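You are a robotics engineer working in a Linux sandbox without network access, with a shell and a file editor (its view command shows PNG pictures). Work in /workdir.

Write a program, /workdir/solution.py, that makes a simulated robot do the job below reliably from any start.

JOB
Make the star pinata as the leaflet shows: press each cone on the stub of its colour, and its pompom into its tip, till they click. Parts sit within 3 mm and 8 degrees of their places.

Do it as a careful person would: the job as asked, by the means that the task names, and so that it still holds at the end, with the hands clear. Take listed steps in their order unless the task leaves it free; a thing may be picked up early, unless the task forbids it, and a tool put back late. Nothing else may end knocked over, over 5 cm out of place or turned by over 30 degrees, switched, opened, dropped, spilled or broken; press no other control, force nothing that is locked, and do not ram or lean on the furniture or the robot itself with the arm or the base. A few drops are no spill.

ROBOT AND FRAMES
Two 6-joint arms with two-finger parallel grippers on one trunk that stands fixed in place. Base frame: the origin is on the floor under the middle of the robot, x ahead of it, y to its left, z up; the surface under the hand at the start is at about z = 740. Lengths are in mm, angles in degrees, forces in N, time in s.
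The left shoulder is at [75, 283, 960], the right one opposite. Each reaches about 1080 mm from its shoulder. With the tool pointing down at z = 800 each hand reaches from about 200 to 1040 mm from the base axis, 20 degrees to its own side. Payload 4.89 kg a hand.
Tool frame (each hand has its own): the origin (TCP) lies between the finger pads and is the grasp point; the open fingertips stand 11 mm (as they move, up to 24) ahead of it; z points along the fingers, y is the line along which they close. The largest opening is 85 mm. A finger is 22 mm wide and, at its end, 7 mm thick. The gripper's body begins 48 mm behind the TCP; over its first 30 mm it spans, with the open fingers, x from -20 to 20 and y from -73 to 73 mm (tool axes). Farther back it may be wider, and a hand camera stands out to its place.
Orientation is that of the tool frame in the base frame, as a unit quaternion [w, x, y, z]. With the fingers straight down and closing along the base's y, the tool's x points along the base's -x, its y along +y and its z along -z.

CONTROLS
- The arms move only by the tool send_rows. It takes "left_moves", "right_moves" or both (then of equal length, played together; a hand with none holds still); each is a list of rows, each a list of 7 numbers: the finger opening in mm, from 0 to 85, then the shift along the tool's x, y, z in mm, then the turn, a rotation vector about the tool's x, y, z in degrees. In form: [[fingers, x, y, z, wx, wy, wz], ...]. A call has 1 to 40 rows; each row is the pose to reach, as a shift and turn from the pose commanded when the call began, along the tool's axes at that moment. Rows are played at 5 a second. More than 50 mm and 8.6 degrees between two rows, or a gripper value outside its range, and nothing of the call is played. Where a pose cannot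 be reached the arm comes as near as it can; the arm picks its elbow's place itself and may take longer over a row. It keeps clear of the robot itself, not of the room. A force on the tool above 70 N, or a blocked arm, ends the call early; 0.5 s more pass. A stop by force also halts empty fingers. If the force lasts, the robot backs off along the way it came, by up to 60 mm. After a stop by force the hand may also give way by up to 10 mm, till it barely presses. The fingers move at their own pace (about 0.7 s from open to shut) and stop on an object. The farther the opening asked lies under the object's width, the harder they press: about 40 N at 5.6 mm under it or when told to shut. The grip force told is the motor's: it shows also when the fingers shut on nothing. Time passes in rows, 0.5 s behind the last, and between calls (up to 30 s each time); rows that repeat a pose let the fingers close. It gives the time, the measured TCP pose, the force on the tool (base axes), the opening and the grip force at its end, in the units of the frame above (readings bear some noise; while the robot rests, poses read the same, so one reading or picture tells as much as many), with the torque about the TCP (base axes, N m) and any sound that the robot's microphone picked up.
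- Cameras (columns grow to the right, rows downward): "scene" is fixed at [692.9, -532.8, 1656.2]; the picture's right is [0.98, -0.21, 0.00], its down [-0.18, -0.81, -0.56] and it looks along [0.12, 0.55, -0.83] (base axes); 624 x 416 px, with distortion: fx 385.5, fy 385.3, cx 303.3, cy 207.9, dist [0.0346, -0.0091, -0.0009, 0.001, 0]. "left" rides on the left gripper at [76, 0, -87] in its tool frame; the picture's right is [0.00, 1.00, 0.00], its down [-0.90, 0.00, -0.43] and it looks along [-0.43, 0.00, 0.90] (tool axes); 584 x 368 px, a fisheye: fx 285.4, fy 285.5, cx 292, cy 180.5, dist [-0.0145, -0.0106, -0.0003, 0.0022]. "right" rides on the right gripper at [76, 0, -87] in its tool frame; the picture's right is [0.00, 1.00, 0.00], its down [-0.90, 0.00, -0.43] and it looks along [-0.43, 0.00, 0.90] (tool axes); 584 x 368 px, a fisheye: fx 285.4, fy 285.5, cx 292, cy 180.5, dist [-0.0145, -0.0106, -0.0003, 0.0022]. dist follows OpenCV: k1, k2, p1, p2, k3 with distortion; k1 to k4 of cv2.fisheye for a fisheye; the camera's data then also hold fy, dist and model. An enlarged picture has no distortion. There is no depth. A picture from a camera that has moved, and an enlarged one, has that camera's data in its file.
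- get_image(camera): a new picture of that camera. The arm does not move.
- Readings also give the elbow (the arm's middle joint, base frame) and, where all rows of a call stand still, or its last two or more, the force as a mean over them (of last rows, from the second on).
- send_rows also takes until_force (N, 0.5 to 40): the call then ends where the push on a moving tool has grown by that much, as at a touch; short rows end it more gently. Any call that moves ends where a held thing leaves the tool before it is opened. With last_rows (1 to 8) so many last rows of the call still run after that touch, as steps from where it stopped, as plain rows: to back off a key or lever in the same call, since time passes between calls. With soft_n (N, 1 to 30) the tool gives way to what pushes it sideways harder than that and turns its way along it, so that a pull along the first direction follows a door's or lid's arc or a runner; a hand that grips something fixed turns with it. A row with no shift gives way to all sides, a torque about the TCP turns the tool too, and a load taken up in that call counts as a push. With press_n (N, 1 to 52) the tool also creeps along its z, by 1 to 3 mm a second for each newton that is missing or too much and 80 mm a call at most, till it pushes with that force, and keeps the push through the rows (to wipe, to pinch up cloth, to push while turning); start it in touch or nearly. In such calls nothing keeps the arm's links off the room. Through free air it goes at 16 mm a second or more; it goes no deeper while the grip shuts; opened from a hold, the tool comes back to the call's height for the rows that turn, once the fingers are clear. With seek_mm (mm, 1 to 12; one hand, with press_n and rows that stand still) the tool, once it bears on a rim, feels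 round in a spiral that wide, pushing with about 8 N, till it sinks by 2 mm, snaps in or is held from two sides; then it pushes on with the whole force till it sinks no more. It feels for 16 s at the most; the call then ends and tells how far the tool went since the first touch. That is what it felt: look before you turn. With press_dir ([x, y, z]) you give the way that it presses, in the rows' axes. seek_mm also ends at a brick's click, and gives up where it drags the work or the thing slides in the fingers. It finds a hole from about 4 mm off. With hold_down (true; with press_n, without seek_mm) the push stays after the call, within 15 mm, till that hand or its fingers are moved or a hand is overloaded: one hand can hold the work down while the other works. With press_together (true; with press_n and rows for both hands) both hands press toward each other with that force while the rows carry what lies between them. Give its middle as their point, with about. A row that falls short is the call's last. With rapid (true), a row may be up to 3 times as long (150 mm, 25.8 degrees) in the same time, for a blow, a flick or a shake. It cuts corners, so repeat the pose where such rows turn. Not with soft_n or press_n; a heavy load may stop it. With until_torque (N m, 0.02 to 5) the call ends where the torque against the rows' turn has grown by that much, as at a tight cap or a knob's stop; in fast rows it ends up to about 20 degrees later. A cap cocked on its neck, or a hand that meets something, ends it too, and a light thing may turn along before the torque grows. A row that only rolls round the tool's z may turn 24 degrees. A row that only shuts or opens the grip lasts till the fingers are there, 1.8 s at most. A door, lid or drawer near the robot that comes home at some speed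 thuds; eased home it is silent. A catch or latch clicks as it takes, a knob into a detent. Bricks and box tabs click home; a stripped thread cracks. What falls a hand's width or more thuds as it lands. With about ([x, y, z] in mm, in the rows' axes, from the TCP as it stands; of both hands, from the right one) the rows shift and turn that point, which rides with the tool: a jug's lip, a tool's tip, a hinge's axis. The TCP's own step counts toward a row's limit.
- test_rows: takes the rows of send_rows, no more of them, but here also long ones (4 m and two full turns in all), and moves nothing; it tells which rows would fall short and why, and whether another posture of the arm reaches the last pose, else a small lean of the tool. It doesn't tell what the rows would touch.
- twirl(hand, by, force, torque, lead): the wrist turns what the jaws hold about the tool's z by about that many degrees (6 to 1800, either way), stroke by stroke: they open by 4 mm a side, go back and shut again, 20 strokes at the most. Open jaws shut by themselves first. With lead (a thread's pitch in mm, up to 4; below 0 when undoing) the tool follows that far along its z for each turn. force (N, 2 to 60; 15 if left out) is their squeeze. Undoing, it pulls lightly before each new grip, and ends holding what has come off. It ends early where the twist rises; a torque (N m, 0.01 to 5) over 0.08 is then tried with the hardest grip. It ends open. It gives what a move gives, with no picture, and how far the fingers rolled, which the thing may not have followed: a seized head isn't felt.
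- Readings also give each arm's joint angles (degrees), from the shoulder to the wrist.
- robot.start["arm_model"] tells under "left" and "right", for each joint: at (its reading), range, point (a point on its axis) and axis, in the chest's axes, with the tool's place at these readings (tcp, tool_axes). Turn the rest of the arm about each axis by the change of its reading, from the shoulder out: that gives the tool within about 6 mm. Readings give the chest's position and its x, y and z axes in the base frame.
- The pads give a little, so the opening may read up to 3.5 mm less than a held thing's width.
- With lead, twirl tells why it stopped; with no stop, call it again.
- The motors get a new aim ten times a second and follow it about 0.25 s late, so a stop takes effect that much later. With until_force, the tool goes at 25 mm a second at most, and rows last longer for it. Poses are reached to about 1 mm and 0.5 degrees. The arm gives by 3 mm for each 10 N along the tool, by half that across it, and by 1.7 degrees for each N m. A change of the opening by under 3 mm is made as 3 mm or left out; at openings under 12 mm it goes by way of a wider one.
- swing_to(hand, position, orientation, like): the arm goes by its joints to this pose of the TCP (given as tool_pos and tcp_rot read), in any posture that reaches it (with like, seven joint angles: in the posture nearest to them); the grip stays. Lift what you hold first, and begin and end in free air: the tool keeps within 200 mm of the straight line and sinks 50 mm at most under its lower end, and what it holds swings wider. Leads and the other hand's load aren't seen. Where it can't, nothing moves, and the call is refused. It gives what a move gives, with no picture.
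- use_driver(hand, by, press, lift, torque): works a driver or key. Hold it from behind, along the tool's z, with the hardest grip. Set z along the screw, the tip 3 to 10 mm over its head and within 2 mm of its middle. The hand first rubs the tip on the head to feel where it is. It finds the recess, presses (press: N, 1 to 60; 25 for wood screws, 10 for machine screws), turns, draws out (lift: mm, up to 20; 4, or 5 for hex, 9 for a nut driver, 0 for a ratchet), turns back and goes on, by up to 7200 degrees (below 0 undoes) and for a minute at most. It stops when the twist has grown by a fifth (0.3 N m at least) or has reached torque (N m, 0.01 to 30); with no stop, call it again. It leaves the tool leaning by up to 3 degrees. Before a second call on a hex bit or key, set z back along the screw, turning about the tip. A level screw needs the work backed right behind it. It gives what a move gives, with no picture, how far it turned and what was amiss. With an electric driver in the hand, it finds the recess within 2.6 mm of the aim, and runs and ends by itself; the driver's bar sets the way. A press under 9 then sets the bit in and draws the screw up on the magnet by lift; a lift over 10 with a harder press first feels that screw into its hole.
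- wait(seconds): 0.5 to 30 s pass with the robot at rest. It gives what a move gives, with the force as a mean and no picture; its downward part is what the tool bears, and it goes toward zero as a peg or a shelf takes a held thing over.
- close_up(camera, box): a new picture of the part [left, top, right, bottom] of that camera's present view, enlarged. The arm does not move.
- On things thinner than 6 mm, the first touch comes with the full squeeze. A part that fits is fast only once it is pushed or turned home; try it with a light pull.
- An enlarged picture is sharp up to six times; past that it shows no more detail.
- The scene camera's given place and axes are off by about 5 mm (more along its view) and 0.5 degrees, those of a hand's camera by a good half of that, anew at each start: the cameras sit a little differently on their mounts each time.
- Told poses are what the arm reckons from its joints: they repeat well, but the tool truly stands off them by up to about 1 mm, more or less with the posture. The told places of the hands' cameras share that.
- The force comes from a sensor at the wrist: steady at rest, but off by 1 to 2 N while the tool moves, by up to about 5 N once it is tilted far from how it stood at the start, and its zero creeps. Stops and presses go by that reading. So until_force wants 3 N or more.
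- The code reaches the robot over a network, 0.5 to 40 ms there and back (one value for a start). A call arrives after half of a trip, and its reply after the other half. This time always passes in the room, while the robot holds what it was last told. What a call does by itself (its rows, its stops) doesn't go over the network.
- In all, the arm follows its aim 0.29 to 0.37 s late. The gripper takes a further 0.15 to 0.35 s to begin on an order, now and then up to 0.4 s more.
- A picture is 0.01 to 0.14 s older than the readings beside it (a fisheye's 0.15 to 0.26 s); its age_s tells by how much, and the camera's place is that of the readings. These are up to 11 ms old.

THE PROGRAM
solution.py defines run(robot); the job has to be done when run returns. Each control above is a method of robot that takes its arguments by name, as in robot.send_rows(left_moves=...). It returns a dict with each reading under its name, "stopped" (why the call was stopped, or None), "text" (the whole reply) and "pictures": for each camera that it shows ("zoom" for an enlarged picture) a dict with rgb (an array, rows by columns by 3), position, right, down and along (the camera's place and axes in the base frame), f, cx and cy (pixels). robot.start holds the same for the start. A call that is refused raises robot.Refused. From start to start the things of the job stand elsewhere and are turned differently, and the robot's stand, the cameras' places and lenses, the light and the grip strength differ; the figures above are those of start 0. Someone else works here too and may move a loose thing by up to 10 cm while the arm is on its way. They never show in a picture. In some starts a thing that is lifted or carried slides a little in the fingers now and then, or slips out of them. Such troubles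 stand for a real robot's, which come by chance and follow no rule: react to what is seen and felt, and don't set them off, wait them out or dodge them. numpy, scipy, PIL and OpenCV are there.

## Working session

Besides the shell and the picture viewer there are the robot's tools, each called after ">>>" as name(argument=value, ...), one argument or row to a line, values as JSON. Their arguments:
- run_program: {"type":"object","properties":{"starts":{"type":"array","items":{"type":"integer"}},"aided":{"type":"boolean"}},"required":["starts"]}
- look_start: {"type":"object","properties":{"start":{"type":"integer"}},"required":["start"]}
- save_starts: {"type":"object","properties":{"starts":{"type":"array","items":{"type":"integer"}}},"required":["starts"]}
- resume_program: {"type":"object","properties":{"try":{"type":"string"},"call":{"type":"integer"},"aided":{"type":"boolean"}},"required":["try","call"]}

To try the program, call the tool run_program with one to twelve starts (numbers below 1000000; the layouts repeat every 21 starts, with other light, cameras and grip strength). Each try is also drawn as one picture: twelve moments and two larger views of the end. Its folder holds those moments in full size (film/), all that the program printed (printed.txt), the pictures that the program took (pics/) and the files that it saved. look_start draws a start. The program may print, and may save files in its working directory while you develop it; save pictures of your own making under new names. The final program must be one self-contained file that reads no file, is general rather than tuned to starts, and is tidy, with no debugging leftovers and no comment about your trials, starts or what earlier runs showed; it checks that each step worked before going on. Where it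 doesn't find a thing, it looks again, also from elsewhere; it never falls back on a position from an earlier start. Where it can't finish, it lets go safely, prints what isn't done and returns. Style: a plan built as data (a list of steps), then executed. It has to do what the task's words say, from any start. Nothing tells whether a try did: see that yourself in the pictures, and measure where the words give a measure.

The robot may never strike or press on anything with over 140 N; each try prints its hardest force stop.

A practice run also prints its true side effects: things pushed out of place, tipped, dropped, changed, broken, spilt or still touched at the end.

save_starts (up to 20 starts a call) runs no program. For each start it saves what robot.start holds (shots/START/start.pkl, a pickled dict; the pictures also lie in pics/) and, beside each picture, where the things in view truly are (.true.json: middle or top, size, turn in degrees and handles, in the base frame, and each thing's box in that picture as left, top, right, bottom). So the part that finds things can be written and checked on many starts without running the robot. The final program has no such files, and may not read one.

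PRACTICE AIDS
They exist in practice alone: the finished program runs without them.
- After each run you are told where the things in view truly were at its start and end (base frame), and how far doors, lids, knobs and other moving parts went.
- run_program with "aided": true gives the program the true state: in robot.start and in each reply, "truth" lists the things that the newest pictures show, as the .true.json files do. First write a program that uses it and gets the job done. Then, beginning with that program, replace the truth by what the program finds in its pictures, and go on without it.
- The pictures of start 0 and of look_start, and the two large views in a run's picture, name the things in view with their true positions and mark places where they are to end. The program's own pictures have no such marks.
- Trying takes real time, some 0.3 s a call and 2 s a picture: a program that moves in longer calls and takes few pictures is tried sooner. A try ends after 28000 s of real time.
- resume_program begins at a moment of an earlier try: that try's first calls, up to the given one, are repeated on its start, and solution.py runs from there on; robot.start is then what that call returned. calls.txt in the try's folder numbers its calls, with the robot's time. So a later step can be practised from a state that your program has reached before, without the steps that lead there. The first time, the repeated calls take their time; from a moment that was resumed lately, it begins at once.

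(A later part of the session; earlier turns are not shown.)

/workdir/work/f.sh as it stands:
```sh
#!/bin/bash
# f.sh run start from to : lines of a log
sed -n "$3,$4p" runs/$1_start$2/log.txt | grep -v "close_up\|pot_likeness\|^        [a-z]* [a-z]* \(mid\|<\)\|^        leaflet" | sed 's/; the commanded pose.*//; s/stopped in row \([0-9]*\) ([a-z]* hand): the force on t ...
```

```bash
cd /workdir && n=$(grep -n "#146 " runs/032_start14/log.txt | head -1 | cut -d: -f1); W=230 work/f.sh 032 14 $((n-4)) $((n+32)); n=$(grep -n "#520 " runs/032_start14/log.txt | head -1 | cut -d: -f1); W=230 work/f.sh 032 14 $((n-14)) $((n+32))
```

```text
  #144 t300 R 15 rows  -> [753.4  -7.6 912.6] F[-1.2 -1.3  0.9] gap 35.5/38 of 0.0
  = locate_pot [753.   -6.7 829.3] yaw 98.9 [truth #145 [753.  -7. 812.] tilt 0 yaw 99.0] (0.2s)
  #146 t301 R 2 rows  -> [753.4  -7.6 912.6] F[-0.4  0.   0.6] gap 54.3/0 of 54.0
  #147 t302 R 2 rows  -> [752.8  -7.2 952. ] F[ 0.   0.4 -0.2] gap 54.3/0 of 54.0
  #148 t306 R 17 rows  -> [ 501.4 -400.8 1100.2] F[0.3 0.2 0.3] gap 54.3/0 of 54.0
fetch (cone, red) left
  #149 t310 L 11 rows  -> [671.3 258.5 909.8] F[0.1 0.8 0. ] gap 80.0/0 of 80.0
  = locate 1/1 views red cone mid [706.3 243.3 767.8] az 116 tilt 82 [truth #150 [707. 242. 767.] tilt 83 yaw -154.0] like (0.91) (0.2s)
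  = choose_grasp Grasp(cost 0.4 <[709.1 237.5 778.6] z az -63.8 tilt 173.8 x az 116.2> open 54 direct True) load <[-36.9   0.   21.2] z az -0.0 tilt 104.0 x az 180.0> (0.1s)
  #151 t313 L 11 rows  -> [707.2 241.1 823.2] F[-0.1  0.1  0.5] gap 54.0/0 of 53.7
  = locate 1/1 views red cone mid [736.7 166.8 757.6] az 128 tilt 100 [truth #152 [737. 164. 756.] tilt 101 yaw -142.0] like (0.84) (0.1s)
  = locate 1/2 views red cone mid [736.7 166.8 757.6] az 128 tilt 100 [truth #152 [737. 164. 756.] tilt 101 yaw -142.0] like (0.19, 0.84) (0.4s)
  = choose_grasp Grasp(cost 1.1 <[739.6 163.1 770.5] z az -52.0 tilt 165.3 x az 128.0> open 54 direct True) load <[-37.9   0.   15.3] z az -0.0 tilt 95.0 x az 180.0> (0.2s)
  #153 t315 L 4 rows  -> [732.2 172.  814.1] F[0.2 1.3 0.2] gap 54.0/0 of 53.7
  = locate 2/2 views red cone mid [737.5 164.3 755.7] az 128 tilt 101 [truth #154 [737. 164. 756.] tilt 101 yaw -142.0] like (0.85, 0.86) (0.3s)
  = choose_grasp Grasp(cost 1.0 <[737.8 163.9 772.6] z az -51.9 tilt 154.9 x az 128.1> open 54 direct True) load <[-36.9  -0.   26.2] z az 0.0 tilt 104.0 x az -180.0> (0.2s)
  #155 t317 L 2 rows  -> [727. 179. 814.] F[0.  0.9 0.3] gap 54.0/0 of 53.7
  take (cone, red) left Grasp(cost 1.0 <[737.8 163.9 772.6] z az -51.9 tilt 154.9 x az 128.1> open 54 direct True)
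    #156 t320 L 11 rows {'until_force': 5} -> [737.4 164.3 771.9] F[-0.3  0.9  0.6] gap 54.0/0 of 53.7
    #157 t321 L 2 rows  -> [737.5 164.3 772. ] F[0.  0.7 0.8] gap 39.1/12 of 35.3
    #158 t323 L 6 rows  -> [737.4 164.4 811.8] F[0.2 0.6 0. ] gap 39.1/13 of 35.3
set_on (cone, red) left
  #159 t326 L 11 rows  -> [738.1 104.2 899.4] F[ 0.4  0.1 -0.5] gap 40.1/14 of 35.3
  watch left <[742.5  77.4 886.5] z az 141.7 tilt 165.7 x az 101.6>
    #160 t330 R 15 rows  -> [ 612.2   21.5 1014.5] F[-1.3 -0.6  0.8] gap 80.4/0 of 80.0
    like (0.78, 0.89) taker (0.54, 0.92)
    like (0.78, 0.89) taker (0.54, 0.92)
  = measure seat [ 1.4 -0.3 30.8] lean 0.5 moved [0.6 0.8 2. ] 0.5 | red cone mid [734.3 114.2 888.5] az 99 tilt 65 [truth #162 [734. 113. 888.] tilt 65 yaw -168.0] | pot [753.3  -5.9 830.2] yaw 98.7 [truth #162 [753.  -7. 812.] t
  #163 t332 L 2 rows  -> [738.3 105.5 898.6] F[0.6 0.1 0. ] gap 40.1/14 of 35.3
  #164 t336 L 14 rows {'until_force': 5} -> [743.3  78.3 886.2] F[-0.2  1.3 -0.1] gap 40.1/14 of 35.3 TOUCH 14
    = locate_pot [751.5  56.3 829.3] yaw 16.3 [truth #511 [752.  56. 812.] tilt 0 yaw 16.0] (0.2s)
    #512 t1054 L 16 rows {'until_force': 7} -> [751.   56.3 937.9] F[0.4 0.  0.5] gap 58.3/0 of 57.7
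    #513 t1056 L 2 rows  -> [751.   56.3 938.1] F[0.6 0.3 0.9] gap 39.1/14 of 34.7
  #514 t1060 L 13 rows  -> [750.8  56.  938.5] F[1.  0.  3.6] gap 38.0/10 of 34.7
  = locate_pot [750.2  56.  829.3] yaw 78.5 [truth #515 [751.  56. 812.] tilt 0 yaw 71.0] (0.2s)
  #516 t1061 L 2 rows  -> [750.9  56.1 937.6] F[1.  0.  0.5] gap 58.0/0 of 57.7
  #517 t1063 L 5 rows  -> [ 750.9   56.  1007.4] F[0.9 0.1 0.1] gap 58.0/0 of 57.7
  #518 t1067 L 15 rows  -> [ 499.6  399.5 1100.8] F[ 1.3 -0.4  0.1] gap 58.0/0 of 57.7
fetch (pompom, green) right
  #519 t1070 R 12 rows  -> [ 667.1 -363.2  834.1] F[-1.1 -0.2  0.4] gap 80.0/0 of 80.0
  = locate 1/1 views green pompom mid [ 736.4 -323.   767.3] az 0 tilt 0 [truth #520 [ 735. -325.  768.] tilt 0 yaw -90.0] like (0.95) (0.2s)
  = choose_grasp Grasp(cost 2.5 <[ 737.6 -318.6  792.3] z az -105.0 tilt 166.0 x az 75.0> open 37 direct True) load <[ 0.   0.  18.5] z az -180.0 tilt 166.0 x az 0.0> (6.3s)
  #521 t1080 R 13 rows  -> [ 740.  -308.6  835.4] F[ 0.5 -0.5 -0.3] gap 36.9/0 of 37.0
  = locate 2/2 views green pompom mid [ 736.  -323.4  767.8] az 0 tilt 0 [truth #522 [ 735. -325.  768.] tilt 0 yaw -90.0] like (0.96, 0.92) (0.6s)
  = choose_grasp Grasp(cost 2.3 <[ 737.2 -319.   792.8] z az -105.0 tilt 166.0 x az 75.0> open 37 direct True) load <[ 0.   0.  18.5] z az -180.0 tilt 166.0 x az 0.0> (1.7s)
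  #523 t1083 R 1 rows  -> [ 740.  -308.7  836.7] F[ 0.2 -0.8 -0.3] gap 36.9/0 of 37.0
  take (pompom, green) right Grasp(cost 2.3 <[ 737.2 -319.   792.8] z az -105.0 tilt 166.0 x az 75.0> open 37 direct True)
    #524 t1086 R 11 rows {'until_force': 5} -> [ 737.6 -319.   792.6] F[ 0.9 -0.1  0.1] gap 36.9/0 of 37.0
    #525 t1088 R 2 rows  -> [ 737.7 -319.   792.8] F[ 1.2 -0.3  0.3] gap 25.3/27 of 17.0
    #526 t1090 R 6 rows  -> [ 737.1 -319.2  833.2] F[ 0.6 -0.3 -0.4] gap 25.3/28 of 17.0
set_on (pompom, green) right
  #527 t1093 R 14 rows  -> [ 716.  -127.9  921.6] F[-0.2  0.7 -0.1] gap 25.3/28 of 17.0
  watch right <[ 720.7 -102.5  909.4] z az 87.2 tilt 127.0 x az 39.8>
    #528 t1097 L 16 rows  -> [ 622.7  -79.  1017.2] F[1.1 2.1 0. ] gap 80.0/0 of 80.0
    like (0.96, None) taker (0.29, 0.40)
  = measure unseen (1.2s)
  = locate_pot [751.4  56.7 829.3] yaw 70.4 [truth #531 [751.  56. 812.] tilt 0 yaw 71.0] (0.1s)
  watch right <[ 720.7 -102.5  909.4] z az 87.2 tilt 127.0 x az 39.8>
    #532 t1101 L 8 rows  -> [ 665.2  -82.  1046.3] F[0.6 0.7 0.2] gap 80.0/0 of 80.0
    like (0.95, 0.72) taker (0.77, 0.79)
  = measure seat [ -1.4 -23.3  26.3] lean 10.0 peg [ -0.9 -18.6  -0.5] moved [-0.5  1.4 -2. ] 3.6 | green pompom mid [ 716.9 -105.6  905.6] az -98 tilt 67 [truth #534 [ 717. -107.  907.] tilt 66 yaw -131.0] | pot [750.2  57.5 829.
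  #535 t1106 L 15 rows  -> [ 499.2  399.4 1102.2] F[0.4 0.1 0.2] gap 80.0/0 of 80.0
  #536 t1108 R 4 rows  -> [ 693.1 -113.6  920.4] F[-0.2  0.6  0.1] gap 26.0/29 of 17.0
  watch right <[698.9 -96.4 912.4] z az 74.7 tilt 129.0 x az 34.5>
    #537 t1112 L 15 rows  -> [ 658.2  -26.9 1036.6] F[0.2 0.6 0.7] gap 80.0/0 of 80.0
```

```bash
cd /workdir; ls; wc -l src/*; cat src/10_head.py
```

```text
build.sh
pics
runs
shots
solution.py
src
src_031
src_032
start0
work
   231 src/10_head.py
   355 src/20_space.py
   223 src/30_view.py
   372 src/40_find.py
   369 src/50_plan.py
   566 src/60_work.py
  2116 total
"""Builds the star pinata.

The pot is turned so that one stub after the other faces the working hand. That hand
sets the part on loosely, guided by both hand cameras; then the other hand holds the pot
and the part is pressed till it clicks.  Lengths are in mm, angles in degrees.
"""
import copy
import itertools
import math
from collections import namedtuple

import cv2
import numpy as np
from scipy.optimize import least_squares
from scipy.spatial.transform import Rotation

# The leaflet's steps, in its order.
PLAN = [
    ("survey",),
    ("calibrate",),
    ("station", "cone"),
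    ("fit", "cone", "orange"),
    ("fit", "cone", "blue"),
    ("fit", "cone", "green"),
    ("fit", "cone", "red"),
    ("fit", "cone", "purple"),
    ("fit", "cone", "pink"),
    ("fit", "cone", "yellow"),
    ("station", "pompom"),
    ("fit", "pompom", "orange"),
    ("fit", "pompom", "blue"),
    ("fit", "pompom", "red"),
    ("fit", "pompom", "purple"),
    ("fit", "pompom", "pink"),
    ("fit", "pompom", "green"),
    ("fit", "pompom", "yellow"),
    ("inspect",),
]

# Hue, its tolerance and the least saturation of each colour.
COLOURS = {
    "orange": (21, 11, 0.64),
    "blue": (224, 17, 0.38),
    "red": (1, 13.5, 0.54),
    "purple": (271, 21, 0.32),
    "pink": (-29, 16, 0.42),
    "green": (124, 46, 0.30),
    "yellow": (48, 12, 0.56),
}
# Likewise in the shade, where the table's light tints them, with the range of brightness.
SHADES = {
    "yellow": (32, 6, 0.74, 0.1, 0.65),
    "blue": (226, 20, 0.55, 0.04, 0.2),
    "purple": (288, 34, 0.55, 0.04, 0.2),
    "green": (120, 40, 0.5, 0.04, 0.2),
}
RING = ["orange", "blue", "red", "purple", "pink", "green"]  # clockwise from above
TOP = "yellow"

# The kit. Profiles are (place along the axis, radius); a stub's count from the pot's middle.
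TABLE = 740.0
POT_HEIGHT, POT_RADIUS, STUB_RISE = 89.3, 55.0, 25.2
FLANGE = [(50.6, 23.4), (58.1, 23.4)]
PLUG = [(58.1, 18.0), (68.6, 18.0), (75.1, 14.1)]
CONE = [(0.0, 22.4), (15.0, 22.2), (91.8, 7.15)]
BAND = (8.9, 18.8)  # where a cone is white
BALL, FRINGE, BALL_FLAT, PEG_END, PEG_RADIUS = 13.5, 15.0, 12.2, 27.2, 2.4
BOARDS = {"cone": (220.0, 9.0), "pompom": (190.0, 22.0)}  # side and thickness
LEAFLET = (420.0, 297.0, 30.0)  # width, height and lean
SEAT = {"cone": FLANGE[1][0], "pompom": FLANGE[1][0] + CONE[-1][0] + BALL_FLAT}
OUTER_END = {"cone": CONE[-1][0], "pompom": BALL}
OVERLAP = {"cone": PLUG[-1][0] - PLUG[0][0], "pompom": PEG_END - BALL_FLAT}

PARTS = [(kind, colour) for kind in ("cone", "pompom") for colour in COLOURS]

# The work.
ATTEMPTS = 5  # at each step
SURVEYS = [[(730, 130), (730, 400)], [(810, 250), (620, 280)], [(650, 0), (660, 580)]]  # places to look down from
CALIBRATION = [(0, 58, 360, 0), (-40, 50, 250, -50), (0, 42, 230, 0), (40, 55, 280, 60)]  # azimuth, rise, distance, roll
PUSHES = (9, 16, 21, 25, 29, 33, 35, 35)  # forces in N with which a part is pressed, till it clicks
GIVE = 0.38  # how far an arm yields to each newton
SQUEEZE = {"cone": 4.3, "pompom": 10.0}  # how far under a part's width the fingers are sent: card caves in under a full grip
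APPROACH, LIFT, RELEASE = 45.0, 40.0, 11.0  # way in to a grasp, way up from it, opening to let go
STANDOFF, CLEAR = 14.0, 40.0  # where a part first stops before its joint, and the helper's fingers behind the pot
VIEWING = 80.0  # opening for a free view
SERVING = 100.0  # azimuth, towards the worker, of the stub that is served

UP = np.array([0.0, 0.0, 1.0])


class Trouble(Exception):
    """A step did not go as planned."""


# ------------------------------------------------------------------ geometry

class Pose(namedtuple("Pose", "p R")):
    """A place and three axes (the columns of R)."""

    @property
    def z(self):
        return self.R[:, 2]

    def apply(self, points):
        return np.asarray(points, float) @ self.R.T + self.p

    def times(self, other):
        return Pose(self.apply(other.p), self.R @ other.R)

    def inverse(self):
        return Pose(-self.p @ self.R, self.R.T)

    def shifted(self, by):
        return Pose(self.p + by, self.R)

    def backed(self, by):
        return self.shifted(-by * self.z)


def norm(v):
    return math.sqrt(np.dot(v, v))


def unit(v):
    return np.asarray(v, float) / max(norm(v), 1e-9)


def cross(a, b):
    return np.array([a[1] * b[2] - a[2] * b[1], a[2] * b[0] - a[0] * b[2], a[0] * b[1] - a[1] * b[0]])


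def wrap(degrees):
    return (degrees + 180.0) % 360.0 - 180.0


def heading(azimuth, rise=0.0):
    a, e = math.radians(azimuth), math.radians(rise)
    return np.array([math.cos(a) * math.cos(e), math.sin(a) * math.cos(e), math.sin(e)])


def azimuth_of(v):
    return math.degrees(math.atan2(v[1], v[0]))


def angle(a, b):
    return math.degrees(math.atan2(norm(cross(a, b)), float(np.dot(a, b))))


def spin(vector):
    """Rotation matrix of a rotation vector in degrees."""
    return cv2.Rodrigues(np.radians(np.asarray(vector, float)))[0]


def spin_of(R):
    return Rotation.from_matrix(R).as_rotvec(degrees=True)


def swing(a, b):
    """Rotation vector of the least turn that takes direction a to b."""
    return unit(cross(a, b)) * angle(a, b)


def frame(z, x=None):
    """Axes with the given z, and x as near to the given one as can be."""
    z = unit(z)
    if x is None or norm(cross(z, x)) < 1e-4:
        x = np.eye(3)[np.argmin(np.abs(z))]
    x = unit(x - z * np.dot(x, z))
    return np.column_stack([x, cross(z, x), z])


def revolve(profile, count=40):
    turn = np.linspace(0, 2 * np.pi, count, endpoint=False)
    return np.vstack([np.c_[r * np.cos(turn), r * np.sin(turn), np.full(count, s)] for s, r in profile])


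def sphere(count):
    """Evenly spread unit vectors."""
    z, turn = np.linspace(-1, 1, 2 * count + 1)[1::2], np.arange(count) * math.pi * (3 - math.sqrt(5))
    return np.c_[np.sqrt(1 - z * z) * np.cos(turn), np.sqrt(1 - z * z) * np.sin(turn), z]


def cone_radius(s):
    return float(np.interp(s, *zip(*CONE)))


def pot_pose(x, y, yaw):
    """The pot stands upright; its x axis points to the first stub of the ring."""
    return Pose(np.array([x, y, TABLE + POT_HEIGHT]), spin([0, 0, yaw]))


def upright(pot):
    """A pot's measured pose, set straight on the table."""
    return pot_pose(pot.p[0], pot.p[1], azimuth_of(pot.R[:, 0]))


def stub_pose(colour, out=0.0):
    """A frame on a stub's axis, in the pot's frame; z points outward."""
    axis = UP if colour == TOP else heading(-60 * RING.index(colour), STUB_RISE)
    return Pose(axis * out, frame(axis, UP))


BALL_PROFILE = [(FRINGE * math.sin(t), FRINGE * math.cos(t)) for t in np.linspace(-0.95, 1.3, 14)]
PEG_PROFILE = [(-PEG_END, 1.3), (4.0 - PEG_END, PEG_RADIUS), (-BALL_FLAT, PEG_RADIUS)]
DIRECTIONS = sphere(6000)
OUTLINE = {"cone": revolve(CONE), "pompom": revolve(BALL_PROFILE, 28), "ball": sphere(400) * FRINGE}
PEG = revolve(PEG_PROFILE, 20)
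STUB = revolve([(s - SEAT["cone"], r) for s, r in FLANGE + PLUG], 20)  # in the frame of its cone
TAKER = {"cone": STUB, "pompom": revolve([(65.0, cone_radius(65.0)), CONE[-1]], 20)}  # what takes a part, likewise
SEAMS = [revolve([(s, cone_radius(s)), (s + way, cone_radius(s + way))]) for s, way in zip(BAND, (-1, 1))]

# A convex piece of a body; or a seam: a ring where the colour ends, followed by a ring on its coloured side.
Piece = namedtuple("Piece", "points colour seam", defaults=[False])


def part_pieces(kind, colour):
    """The pieces of a cone, a pompom or just its ball; a peg has no colour of its own."""
    extras = {"cone": [Piece(seam, colour, True) for seam in SEAMS], "pompom": [Piece(PEG, None)], "ball": []}
    return [Piece(OUTLINE[kind], colour)] + extras[kind]


def pot_pieces(fitted):
    """The coloured pieces of the pot with the parts that it bears."""
    pieces = []
    for colour in COLOURS:
        pieces.append(Piece(stub_pose(colour).apply(revolve(FLANGE)), colour))
        if ("cone", colour) not in fitted:
            pieces.append(Piece(stub_pose(colour).apply(revolve(PLUG)), colour))
    for kind, colour in fitted:
        pieces.append(Piece(stub_pose(colour, SEAT[kind]).apply(OUTLINE[kind]), colour))
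    return pieces
```

```bash
cd /workdir; cat src/20_space.py
```

```text
# ------------------------------------------------------------------ free space

class Solids:
    """Obstacles as tapered rods, balls and boxes, standing on the table."""

    def __init__(self, floor=TABLE):
        self.floor = floor
        self.rods, self.balls, self.boxes = [], [], []

    def add_profile(self, pose, profile):
        for (s0, r0), (s1, r1) in zip(profile, profile[1:]):
            self.rods.append(np.r_[pose.p + s0 * pose.z, pose.z, s1 - s0, r0, r1])

    def add_part(self, kind, pose):
        if kind == "cone":
            self.add_profile(pose, CONE)
        else:
            self.balls.append(np.r_[pose.p, BALL])
            self.add_profile(pose, [(-PEG_END, PEG_RADIUS), (0.0, PEG_RADIUS)])

    def add_pot(self, pose, fitted):
        self.balls.append(np.r_[pose.p, POT_RADIUS])
        self.add_profile(pose, [(-POT_HEIGHT, POT_RADIUS), (8 - POT_HEIGHT, POT_RADIUS), (-50.0, 22.0)])
        for colour in COLOURS:
            stub = pose.times(stub_pose(colour))
            self.add_profile(stub, FLANGE)
            if ("cone", colour) not in fitted:
                self.add_profile(stub, PLUG)
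        for kind, colour in fitted:
            self.add_part(kind, pose.times(stub_pose(colour, SEAT[kind])))

    def distance(self, points):
        """Distance of each point from the nearest solid (negative inside)."""
        least = points[:, 2] - self.floor
        square = (points ** 2).sum(1)[:, None]
        if self.rods:
            rod = np.array(self.rods)
            base, axis, length, r0, r1 = rod[:, :3], rod[:, 3:6], rod[:, 6], rod[:, 7], rod[:, 8]
            s = points @ axis.T - (base * axis).sum(1)
            off = np.sqrt(np.maximum(square - 2 * points @ base.T + (base ** 2).sum(1) - s * s, 0))
            slope = (r1 - r0) / length
            side = (off - r0 - slope * np.clip(s, 0, length)) / np.hypot(1, slope)
            end = np.maximum(-s, s - length)
            gap = np.where((side > 0) & (end > 0), np.hypot(side, end), np.maximum(side, end))
            least = np.minimum(least, gap.min(1))
        if self.balls:
            ball = np.array(self.balls)
            far = np.sqrt(np.maximum(square - 2 * points @ ball[:, :3].T + (ball[:, :3] ** 2).sum(1), 0))
            least = np.minimum(least, (far - ball[:, 3]).min(1))
        for pose, half in self.boxes:
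            q = np.abs((points - pose.p) @ pose.R) - half
            least = np.minimum(least, np.linalg.norm(np.maximum(q, 0), axis=1) + np.minimum(q.max(1), 0))
        return least

    def clearance(self, balls):
        """The least gap between the solids and balls given as rows (x, y, z, radius)."""
        group = np.arange(len(balls)) // 12  # only groups whose first ball is near enough are measured in full
        lead = balls[::12]
        near = self.distance(lead[:, :3])
        offset = balls[:, :3] - lead[group, :3]
        close = balls[near[group] - np.sqrt((offset * offset).sum(1)) - balls[:, 3] <= (near - lead[:, 3]).min() + 1e-6]
        return float((self.distance(close[:, :3]) - close[:, 3]).min())


def fingertip(gap):
    """How far the fingertips stand ahead of the tool's origin."""
    return float(np.interp(gap, [0, 25, 40, 50, 65, 85], [24.6, 24.5, 23.2, 21.6, 18.3, 11.5]))


def finger_boxes(gap):
    """The fingers' boxes in the tool frame, as (low corner, high corner, point spacing)."""
    tip, g = fingertip(gap), gap / 2
    one = [((-11, g, tip - 38), (11, g + 7, tip), 3.7),
           ((-9, g + 7, tip - 38), (9, g + 13.5, tip - 6), 8),
           ((-19, g - 1, tip - 58), (19, g + 14, tip - 38), 11),
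           ((-14, g + 14, tip - 62), (14, g + 34, tip - 42), 11),
           ((-19, g + 10, -92), (19, 67 + gap / 14, tip - 62), 16)]
    return one + [((lo[0], -hi[1], lo[2]), (hi[0], -lo[1], hi[2]), step) for lo, hi, step in one]


BODY_BOXES = [((-20, -42, -102), (20, 42, -47), 14),
              ((-55, -19, -121), (-30, 19, -82), 14),
              ((64, -21, -116), (99, 21, -81), 14),
              ((36, -10, -126), (70, 10, -104), 20)]
EYE = np.array([76.0, 0.0, -99.0])  # the way from the pads to the hand's camera
_hand_balls = {}


def hand_balls(gap):
    """The hand's surface in the tool frame; all but the pads keep a few mm more room."""
    gap = round(gap)
    if gap not in _hand_balls:
        rows = [[0, 0, -back, 41] for back in range(140, 240, 20)]
        rows += [[*point, 4] for point in revolve([(-102, 37.5), (-118, 37.5)], 16)]
        for lo, hi, step in finger_boxes(gap) + BODY_BOXES:
            ticks = [np.linspace(a, b, math.ceil((b - a) / step) + 1) for a, b in zip(lo, hi)]
            grid = np.array(list(itertools.product(*ticks)))
            skin = grid[(np.isclose(grid, lo) | np.isclose(grid, hi)).any(1)]
            rows += [[*point, 0 if step < 10 else step / 4] for point in skin]
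        _hand_balls[gap] = np.array(rows, float)
    return _hand_balls[gap]


# The hand in a few large balls, as the other arm has to reckon with it.
HAND_BULK = np.array([[0, y, z, r] for y, z, r in [(0, 0, 26), (-35, 0, 26), (35, 0, 26), (-45, -40, 36), (45, -40, 36),
                                                   (-45, -80, 36), (45, -80, 36), (0, -60, 36), (0, -110, 56),
                                                   (0, -160, 44), (0, -200, 44)]] + [[80, 0, -98, 32]], float)


def placed(balls, pose):
    return np.c_[pose.apply(balls[:, :3]), balls[:, 3]]


def part_balls(kind):
    """A part's shape as balls in its own frame."""
    if kind == "cone":
        return np.c_[revolve([(s, cone_radius(s)) for s in np.linspace(0, CONE[-1][0], 9)], 12), np.zeros(108)]
    return np.array([[0, 0, 0, BALL]] + [[0, 0, -s, PEG_RADIUS] for s in (15, 19, 22, 25)], float)


# ------------------------------------------------------------------ arms

def eased(count):
    """Shares of a way, at most 1 / count apart, that begin and end slowly."""
    pace = np.ones(count) if count < 3 else np.r_[0.3, 0.7, np.ones(count - 2), 0.7, 0.3]
    return np.cumsum(pace) / pace.sum()


class Arm:
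    """Closed-form kinematics of one arm, measured from the model that the robot gives."""

    LIMITS = np.array([[-120, 120], [-70, 104], [15, 156], [-55, 262], [22, 158], [-168, 168]], float)
    # Balls along the links: shares of the corners that links() lists, and radii.
    SPACING = np.array([np.roll([1 - t, t] + [0] * 7, first) for first, count in ((0, 7), (2, 8), (4, 4), (6, 4), (8, 1))
                        for t in np.linspace(0, 1, count)])
    RADII = np.array([68.0] * 7 + [49.0] * 16 + [56.0])

    def __init__(self, start, side):
        model = start["arm_model"][side]
        chest = np.array(start["chest position"], float)
        point = np.array(model["point"], float) + chest
        axis = np.array(model["axis"], float)
        self.side = 1.0 if side == "left" else -1.0
        self.base = point[0]
        self.upper = norm(cross(point[3] - point[1], axis[1]))
        self.fore = norm(cross(point[4] - point[3], axis[1]))
        self.upper_offset = (point[1] - point[0]) @ axis[1]
        self.elbow_offset = (point[3] - point[0]) @ axis[1]
        self.offset = (point[5] - point[0]) @ axis[1]
        self.wrist = abs((point[6] - point[5]) @ axis[5])
        self.tool = abs((np.array(model["tcp"]) + chest - point[5]) @ np.array(model["tool_axes"][2]))

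    def plane(self, p, z):
        """The last wrist joint, the arm plane's azimuth and normal, and the middle wrist axis."""
        last = p - self.tool * z
        d = last - self.base
        azimuth = azimuth_of(d) - math.degrees(math.asin(self.offset / max(math.hypot(d[0], d[1]), 200.0)))
        across = heading(azimuth + 90)
        return last, azimuth, across, unit(cross(z, across))

    def roll(self, pose):
        link = self.plane(pose.p, pose.z)[3]
        return math.degrees(math.atan2(link @ pose.R[:, 1], -link @ pose.R[:, 0]))

    def rolled(self, p, z, roll):
        """The tool pose at p along z with the last joint at the given angle."""
        return Pose(p, frame(z, spin(z * roll) @ -self.plane(p, z)[3]))

    def joints(self, pose):
        """The joint angles at a tool pose, or None if the arm is too short or too long for it."""
        last, azimuth, across, link = self.plane(pose.p, pose.z)
        ahead, middle = heading(azimuth), last - self.wrist * link - self.base
        x, h = middle @ ahead, middle[2]
        c = (x * x + h * h - self.upper ** 2 - self.fore ** 2) / (2 * self.upper * self.fore)
        if abs(c) > 1 or norm((last - self.base)[:2]) < 220:
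            return None
        bend = math.acos(c)
        lift = math.atan2(x, h) - math.atan2(self.fore * math.sin(bend), self.upper + self.fore * c)
        pitch = (math.degrees(lift + bend + math.atan2(link[2], link @ ahead)) + 76) % 360 - 76
        roll = math.atan2(link @ pose.R[:, 1], -link @ pose.R[:, 0])
        return np.array([azimuth, math.degrees(lift), math.degrees(bend), pitch, angle(pose.z, across), math.degrees(roll)])

    def reaches(self, pose, slack=0.0):
        joints = self.joints(pose)
        return joints is not None and bool((np.abs(joints - np.clip(joints, *self.LIMITS.T)) <= slack).all())

    def strain(self, pose):
        """How near the joints are to their limits: 0 when well inside, 1 for each that is at one."""
        joints = self.joints(pose)
        return float(np.clip(1 - np.abs(joints[:, None] - self.LIMITS).min(1) / 12, 0, 1).sum())

    def links(self, pose, margin=0.0):
        """The upper arm, the forearm and the wrist as balls."""
        last, azimuth, across, link = self.plane(pose.p, pose.z)
        joints, middle = self.joints(pose), last - self.wrist * link
        shoulder, upper = self.base + self.upper_offset * across, self.upper * heading(azimuth, 30 if joints is None else 90 - joints[1])
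        first = middle + (self.elbow_offset - self.offset) * across
        corners = np.array([shoulder + upper / 3, shoulder + upper, self.base + self.elbow_offset * across + upper, first,
                            first + 20 * self.side * across, middle, middle - 20 * link, last, last - 52 * pose.z])
        return np.c_[self.SPACING @ corners, self.RADII + margin]

    def path(self, a, b, step=30.0, turn=7.0):
        """Poses from a to b: the tool goes straight and its last joint turns evenly."""
        tilt, roll_a, roll_b = swing(a.z, b.z), self.roll(a), self.roll(b)

        def at(t):
            return self.rolled(a.p + t * (b.p - a.p), spin(tilt * t) @ a.z, roll_a + t * (roll_b - roll_a))

        probe = [at(t) for t in np.linspace(0, 1, 7)]
        fastest = 6 * max(norm(spin_of(u.R.T @ v.R)) for u, v in zip(probe, probe[1:]))
        count = max(1, math.ceil(max(norm(b.p - a.p) / step, fastest / turn)))
        return at, count


class Hand:
    """One hand: its readings, its moves and its camera."""

    def __init__(self, rig, side):
        self.rig, self.side = rig, side
        self.arm = Arm(rig.robot.start, side)
        self.opening = min(85.0, self.gap)
        self.lens = rig.robot.start["pictures"][side]
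        self.mount = self.pose.inverse().times(camera_pose(self.lens))
        self.mount_error = np.zeros(6)
        self.load = None  # the held part and its pose in the tool frame
        self.way_back = []  # the poses that the hand last came by, latest first

    def reading(self, name):
        return self.rig.state[f"{self.side}_{name}"]

    @property
    def pose(self):
        w, x, y, z = self.reading("tcp_rot")
        return Pose(np.array(self.reading("tool_pos"), float), Rotation.from_quat([x, y, z, w]).as_matrix())

    @property
    def gap(self):
        return float(self.reading("finger_gap"))

    @property
    def force(self):
        return np.array(self.reading("force"), float)

    def balls(self, pose, gap, load=None):
        """Hand, arm and load as balls with the tool at a pose within reach."""
        rows = [placed(hand_balls(gap), pose), self.arm.links(pose)]
        if load:
            (kind, _), held = load
            rows.append(placed(part_balls(kind), pose.times(held)))
        return np.vstack(rows)

    def bulk(self, pose):
        """Hand and arm as the other arm has to reckon with them."""
        return list(placed(HAND_BULK, pose)) + list(self.arm.links(pose, 17.0))

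    def keeps_off(self, pose, others, room=8.0):
        """Whether this arm, with its tool at a pose, leaves room for the other arm at those poses."""
        solids, other = Solids(-math.inf), self.rig.other(self)
        solids.balls = self.bulk(pose)
        return all(solids.clearance(other.balls(each, other.gap)) > room for each in others)

    def play(self, poses, **options):
        """Sends the poses as rows; tells whether all were played."""
        for first in range(0, len(poses), 40):
            back = self.pose.inverse()
            steps = [back.times(pose) for pose in poses[first:first + 40]]
            rows = [[float(v) for v in (self.opening, *step.p, *spin_of(step.R))] for step in steps]
            if self.rig.call("send_rows", **{self.side + "_moves": rows}, **options)["stopped"]:
                return False
        return True

    def move(self, *goals, step=42.0, turn=7.5, settle=1, **options):
        """Goes straight from pose to pose, easing in and out; tells whether nothing stopped it."""
        poses = []
        for start, goal in zip((self.pose,) + goals, goals):
            at, count = self.arm.path(start, goal, step, turn)
            poses += map(at, eased(count) if step > 8 else np.arange(1, count + 1) / count)
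        while poses:
            # A call's rows stay well under half a turn from its start.
            turned = [norm(spin_of(self.pose.R.T @ pose.R)) > 150 for pose in poses[:38]] + [True]
            batch, poses = poses[:turned.index(True)], poses[turned.index(True):]
            if not self.play(batch + batch[-1:] * settle, **options):
                return False
            if norm(self.pose.p - batch[-1].p) > 25:
                raise Trouble(f"the {self.side} arm fell short")
        return True

    @property
    def grips(self):
        """Whether something keeps the fingers from the opening asked."""
        return self.gap - self.opening > 1.5

    def set_gap(self, opening):
        self.opening = max(0.0, float(opening))
        self.play([self.pose] * 2)

    def firm_up(self):
        """Tightens a grip that is slack; tells whether the fingers hold something."""
        if self.gap - self.opening < 2.2:
            self.set_gap(self.opening - 3)
        return self.grips

    def aim(self, target, direction, distance, x_hint, above=6.0):
        """The tool pose whose camera sees the target from that direction, clear of the fingers."""
        sight = frame(-unit(direction), x_hint)
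        ray = self.mount.R @ np.array([0, -math.sin(math.radians(above)), math.cos(math.radians(above))])
        R = sight @ frame(ray, np.array([1.0, 0, 0])).T
        return Pose(target + distance * unit(direction) - R @ self.mount.p, R)

    def look(self, target=None, half=None):
        """An enlarged picture of the ball about the target, or of the whole middle of the view."""
        height, width = self.lens["rgb"].shape[:2]
        if target is None:
            u, v, size = self.lens["cx"], height / 2, height / 2
        else:
            ray = self.pose.times(self.mount).inverse().apply(target)
            u, v = self.lens["f"] * math.radians(angle(ray, UP)) * unit(ray[:2]) + [self.lens["cx"], self.lens["cy"]]
            size = np.clip(self.lens["f"] * half / norm(ray), 30, height / 2)
        u, v = np.clip(u, size, width - size), np.clip(v, size, height - size)
        box = [int(u - size), int(v - size), int(u + size), int(v + size)]
        picture = self.rig.call("close_up", camera=self.side, box=box)["pictures"]["zoom"]
        view = View(picture, self.side, self.mount_error)
        for hand in self.rig.hands.values():
            view.hide(hand.pose, finger_boxes(hand.gap) + BODY_BOXES[:1 if hand is self else 4])
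        return view


class Rig:
    """The robot, its latest readings and what its microphone has picked up."""

    def __init__(self, robot):
        self.robot, self.state, self.clicks = robot, dict(robot.start), 0
        self.hands = {side: Hand(self, side) for side in ("left", "right")}

    def call(self, name, **arguments):
        try:
            reply = getattr(self.robot, name)(**arguments)
        except self.robot.Refused as refusal:
            raise Trouble(f"{name} was refused: {refusal}") from refusal
        self.state.update(reply)
        heard = " ".join(line for line in reply["text"].splitlines() if line.startswith("heard"))
        self.clicks += "snap" in heard or "click" in heard
        return reply

    def nudge(self, shifts):
        """Shifts the aims of the hands together."""
        shares = np.linspace(0, 1, math.ceil(max(map(norm, shifts.values())) / 4 + 1e-6) + 1)[1:]
        moves = {hand.side + "_moves": [[hand.opening, *map(float, share * shift @ hand.pose.R), 0, 0, 0] for share in (*shares, 1)]
                 for hand, shift in shifts.items()}
        self.call("send_rows", **moves)

    def other(self, hand):
        return self.hands["right" if hand.side == "left" else "left"]
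```

```bash
cd /workdir; cat src/30_view.py
```

```text
# ------------------------------------------------------------------ pictures

def camera_pose(picture):
    axes = np.array([picture["right"], picture["down"], picture["along"]], float).T
    return Pose(np.array(picture["position"], float), Rotation.from_matrix(axes).as_matrix())


class View:
    """An enlarged picture with its camera and a colour label for each pixel."""

    def __init__(self, picture, side, mount_error):
        self.side, self.told = side, camera_pose(picture)
        self.f, self.centre = float(picture["f"]), np.array([picture["cx"], picture["cy"]], float)
        self.correct(mount_error)
        self.rgb = np.asarray(picture["rgb"], np.float32) / 255
        self.hidden = np.zeros(self.rgb.shape[:2], np.uint8)
        hue, saturation, value = cv2.split(cv2.cvtColor(cv2.GaussianBlur(self.rgb, (0, 0), 0.8), cv2.COLOR_RGB2HSV))
        masks = {colour: (np.abs(wrap(hue - h)) < width) & (saturation > least) & (value > 0.1)
                 for colour, (h, width, least) in COLOURS.items()}
        for colour, (h, width, least, darkest, lightest) in SHADES.items():
            masks[colour] |= (np.abs(hue - h) < width) & (saturation > least) & (value > darkest) & (value < lightest)
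        masks["wood"] = (np.abs(hue - 27) < 16) & (saturation > 0.2) & (value > 0.15) & ~masks["orange"] & ~masks["yellow"]
        masks["white"] = (saturation < 0.2) & (value > 0.8 * np.median(value))
        self.mask = {name: mask.astype(np.uint8) for name, mask in masks.items()}
        drab = ~np.any(list(masks.values()), 0) | (value < 0.18) | masks["wood"] & (value < 0.5 * np.median(value))
        self.drab = cv2.dilate(cv2.erode(drab.astype(np.uint8), np.ones((5, 5))), np.ones((9, 9)))  # what may be a hand

    def correct(self, error):
        self.camera = self.told.times(Pose(np.array(error[:3], float), spin(error[3:])))

    def project(self, points):
        v = (points - self.camera.p) @ self.camera.R
        return v[..., :2] / np.maximum(v[..., 2:], 5.0) * self.f + self.centre

    def rays(self, pixels):
        pixels = np.asarray(pixels, float)
        v = np.concatenate([(pixels - self.centre) / self.f, np.ones(pixels.shape[:-1] + (1,))], -1)
        return v @ self.camera.R.T / np.linalg.norm(v, axis=-1, keepdims=True)

    def on_level(self, pixels, z):
        rays = self.rays(pixels)
        return self.camera.p + rays * (z - self.camera.p[2]) / np.minimum(rays[..., 2:], -1e-3)

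    def scale(self, point):
        """Pixels to the mm at a point."""
        return self.f / max((point - self.camera.p) @ self.camera.z, 5.0)

    def sample(self, image, pixels, outside=0.0):
        grid = np.asarray(pixels, np.float32)
        flat = grid.reshape(-1, grid.shape[-2], 2)
        blocks = [cv2.remap(image, flat[i:i + 30000], None, cv2.INTER_LINEAR, borderValue=[outside] * 3)
                  for i in range(0, len(flat), 30000)]
        return np.concatenate(blocks).reshape(grid.shape[:-1] + image.shape[2:])

    def sees(self, points):
        pixels = np.atleast_2d(self.project(points))
        return self.sample(self.hidden, pixels, 1) == 0

    def paint(self, points, canvas=None):
        """The filled outline of a convex body."""
        canvas = np.zeros_like(self.hidden) if canvas is None else canvas
        pixels = np.clip(self.project(points), -20000, 20000).astype(np.float32)
        cv2.fillConvexPoly(canvas, np.round(cv2.convexHull(pixels) * 4).astype(np.int32), 1, shift=2)
        return canvas

    def without(self, bodies):
        """The same view with these convex bodies marked as hiding what lies behind them."""
        view = copy.copy(self)
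        view.hidden = self.hidden.copy()
        for points in bodies:
            if ((points - self.camera.p) @ self.camera.z).min() > 10:
                self.paint(points, view.hidden)
        return view

    def hide(self, pose, boxes):
        """Marks what a hand covers: the drab pixels within its boxes."""
        corners = [pose.apply(list(itertools.product(*zip(np.subtract(lo, 2), np.add(hi, 2))))) for lo, hi, _ in boxes]
        self.hidden |= self.without(corners).hidden & self.drab

    def facing(self, ring, least):
        """The sides of a ring that face the camera, as indices of their two ends."""
        outward, sight = ring - ring.mean(0), self.camera.p - ring
        first = np.flatnonzero((outward * sight).sum(1) > least * norm(outward[0]) * norm(sight[0]))
        return first, (first + 1) % len(ring)

    def edges(self, pieces, index, reach):
        """Finds the picture's edges across the outline of one piece.

        Gives for each edge two of the piece's points with the share between them, the
        outline's normal, and the edge's pixel. A piece without a colour takes any edge.
        """
        points, colour, seam = pieces[index]
        pixels = self.project(points)
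        if seam:
            hull, follow = self.facing(points[:len(points) // 2], 0.3)
            inner = pixels[hull + len(points) // 2]
        else:
            hull = cv2.convexHull(pixels.astype(np.float32), returnPoints=False)[:, 0]
            follow, inner = np.roll(hull, -1), pixels.mean(0)
        if len(hull) < 3 or np.ptp(pixels, axis=0).max() > 4000:
            return None
        run = pixels[follow] - pixels[hull]
        length = np.maximum(np.linalg.norm(run, axis=1), 1e-6)
        start = np.r_[0, np.cumsum(length)]
        along = np.arange(0, start[-1], np.clip(start[-1] / 150, 2.5, 8.0))
        k = np.searchsorted(start, along, "right") - 1
        share = (along - start[k]) / length[k]
        spot = pixels[hull[k]] + run[k] * share[:, None]
        normal = np.c_[run[k, 1], -run[k, 0]] / length[k, None]
        normal *= np.sign(((pixels[hull] - inner)[k] * normal).sum(1))[:, None]

        cover = self.hidden.copy()
        for other in pieces[:index] + pieces[index + 1:]:
            if other.colour and colour in (other.colour, None) and not (seam or other.seam):
                self.paint(other.points, cover)
        free = self.sample(cover, spot + 1.5 * normal, 1) == 0
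        reach = max(2.0, round(reach * self.scale(points.mean(0))))
        shade = round(3 * self.scale(points.mean(0)))  # a shaded rim may lose its colour this far in
        offset = np.arange(-reach - 4 - shade, reach + 4.1, 0.5)
        line = spot[:, None] + normal[:, None] * offset[None, :, None]
        profile = self.sample(self.rgb, line)
        slope = np.linalg.norm(profile[:, 4:] - profile[:, :-4], axis=2) ** 2
        slope = np.pad(slope, ((0, 0), (2, 2)))
        if colour is None:
            score = np.sqrt(slope) / (profile.mean((1, 2))[:, None] + 0.05) / 0.12
            nearness = 1 - 0.5 * (offset / reach) ** 2
        else:
            inside = self.sample(self.mask[colour].astype(np.float32), line, 0.5)
            last = np.maximum.accumulate(np.where(inside > 0.9, np.arange(len(offset)), -len(offset)), 1)
            tint = np.take_along_axis(profile, np.maximum(last, 0)[..., None], 1)
            alike = np.linalg.norm(profile - tint, axis=2) < np.minimum(0.1, 0.35 * np.linalg.norm(tint, axis=2))
            inside[alike & (np.arange(len(offset)) - last < 2 * shade)] = 1
            inside[self.sample(self.hidden, line) > 0] = 0.5
            score = cv2.filter2D(inside, -1, np.r_[np.ones(7), 0, -np.ones(7)][None] / 7)
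            nearness = 1 - 0.15 * np.abs(offset) / reach
        best = np.argmax((score * nearness)[:, 8 + 2 * shade:-8], 1) + 8 + 2 * shade
        good = free & (score[np.arange(len(best)), best] > 0.75)
        window = best[:, None] + np.arange(-5, 6)
        weight = np.take_along_axis(slope, window, 1)
        weight = np.maximum(weight - 0.3 * weight.max(1, keepdims=True), 0) + 1e-12
        edge = spot + normal * ((weight * offset[window]).sum(1) / weight.sum(1))[:, None]
        if not good.any():
            return None
        return hull[k][good], follow[k][good], share[good], normal[good], edge[good]


def fit_outlines(views, bodies, place, spread, reaches):
    """Moves bodies till their outlines lie on the pictures' edges.

    bodies are lists of pieces; place(x) gives their poses (and may correct the cameras).
    The result x is held near zero with the given spread; the reaches (mm) narrow the search in turn.
    """
    spread = np.asarray(spread, float)
    x = np.zeros(len(spread))
    for reach in reaches:
        poses, found = place(x), []
        pieces = [piece._replace(points=pose.apply(piece.points)) for pose, body in zip(poses, bodies) for piece in body]
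        for b, body in enumerate(bodies):
            for view in views:
                rows = []
                for i, (points, _, _) in enumerate(body, sum(map(len, bodies[:b]))):
                    hit = view.edges(pieces, i, reach)
                    if hit:
                        first, second, share, normal, edge = hit
                        rows.append(np.c_[points[first] + (points[second] - points[first]) * share[:, None],
                                          normal, edge])
                if rows:
                    rows = np.vstack(rows)
                    found.append((b, view, rows, view.scale(poses[b].apply(rows[:, :3].mean(0)))))

        def residuals(x):
            poses = place(x)
            gaps = [((view.project(poses[b].apply(rows[:, :3])) - rows[:, 5:]) * rows[:, 3:5]).sum(1) / scale
                    for b, view, rows, scale in found]
            gap = np.concatenate(gaps + [np.zeros(0)]) / max(0.25, reach / 4)
            return np.r_[0.5 * np.sign(gap) * np.sqrt(np.log1p(gap ** 2)), x / spread]

        x = least_squares(residuals, x, x_scale=spread, max_nfev=8).x
    return x


def nudged(pose, x):
    """The pose shifted by x[:3] and leant by x[3:5] about its own x and y."""
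    return Pose(pose.p + x[:3], pose.R @ spin([x[3], x[4], 0]))


def slid(pot, x):
    """The pot shifted on the table by x[:2] and turned by x[2]."""
    return Pose(pot.p + [x[0], x[1], 0], spin([0, 0, x[2]]) @ pot.R)


def likeness(views, pieces, pose):
    """How well the first piece's colour fills its outline, but for its band, and ends with the body: 0 to 1, or None if unseen."""
    points, colour, scores = pose.apply(pieces[0].points), pieces[0].colour, []
    rings = [pose.apply(piece.points[:len(piece.points) // 2]) for piece in pieces if piece.seam]
    for view in views:
        if ((points - view.camera.p) @ view.camera.z).min() < 30:
            continue
        hull = cv2.convexHull(view.project(points).astype(np.float32))[:, 0]
        rim = math.ceil(5 * view.scale(points[0]))
        low = np.maximum(np.floor(hull.min(0)).astype(int) - rim, 0)
        high = np.minimum(np.ceil(hull.max(0)).astype(int) + rim + 1, view.hidden.shape[::-1])
        if (high <= low).any():
            continue
        window = np.s_[low[1]:high[1], low[0]:high[0]]
        corners = np.round((hull - low) * 4).astype(np.int32)
        shape = cv2.fillConvexPoly(np.zeros_like(view.hidden[window]), corners, 1, shift=2)
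        around = cv2.polylines(shape.copy(), [corners], True, 1, 2 * rim, shift=2) > shape
        for piece in pieces[1:]:
            if piece.colour and not piece.seam:
                around &= view.paint(pose.apply(piece.points))[window] == 0
        band = np.zeros_like(shape)
        if rings:
            first, second = view.facing(rings[0], 0.0)
            lower, upper = np.round((view.project(np.array(rings)) - low) * 4).astype(np.int32)
            cv2.fillPoly(band, list(np.stack([lower[first], lower[second], upper[second], upper[first]], 1)), 1, shift=2)
        shown, tinted = view.hidden[window] == 0, view.mask[colour][window] > 0
        inside = shown & (shape > 0)
        if inside.sum() > 0.3 * cv2.contourArea(hull):
            scores.append((inside & (tinted ^ (band > 0))).sum() / (inside.sum() + (around & shown & tinted).sum()))
    return float(np.mean(scores)) if scores else None
```

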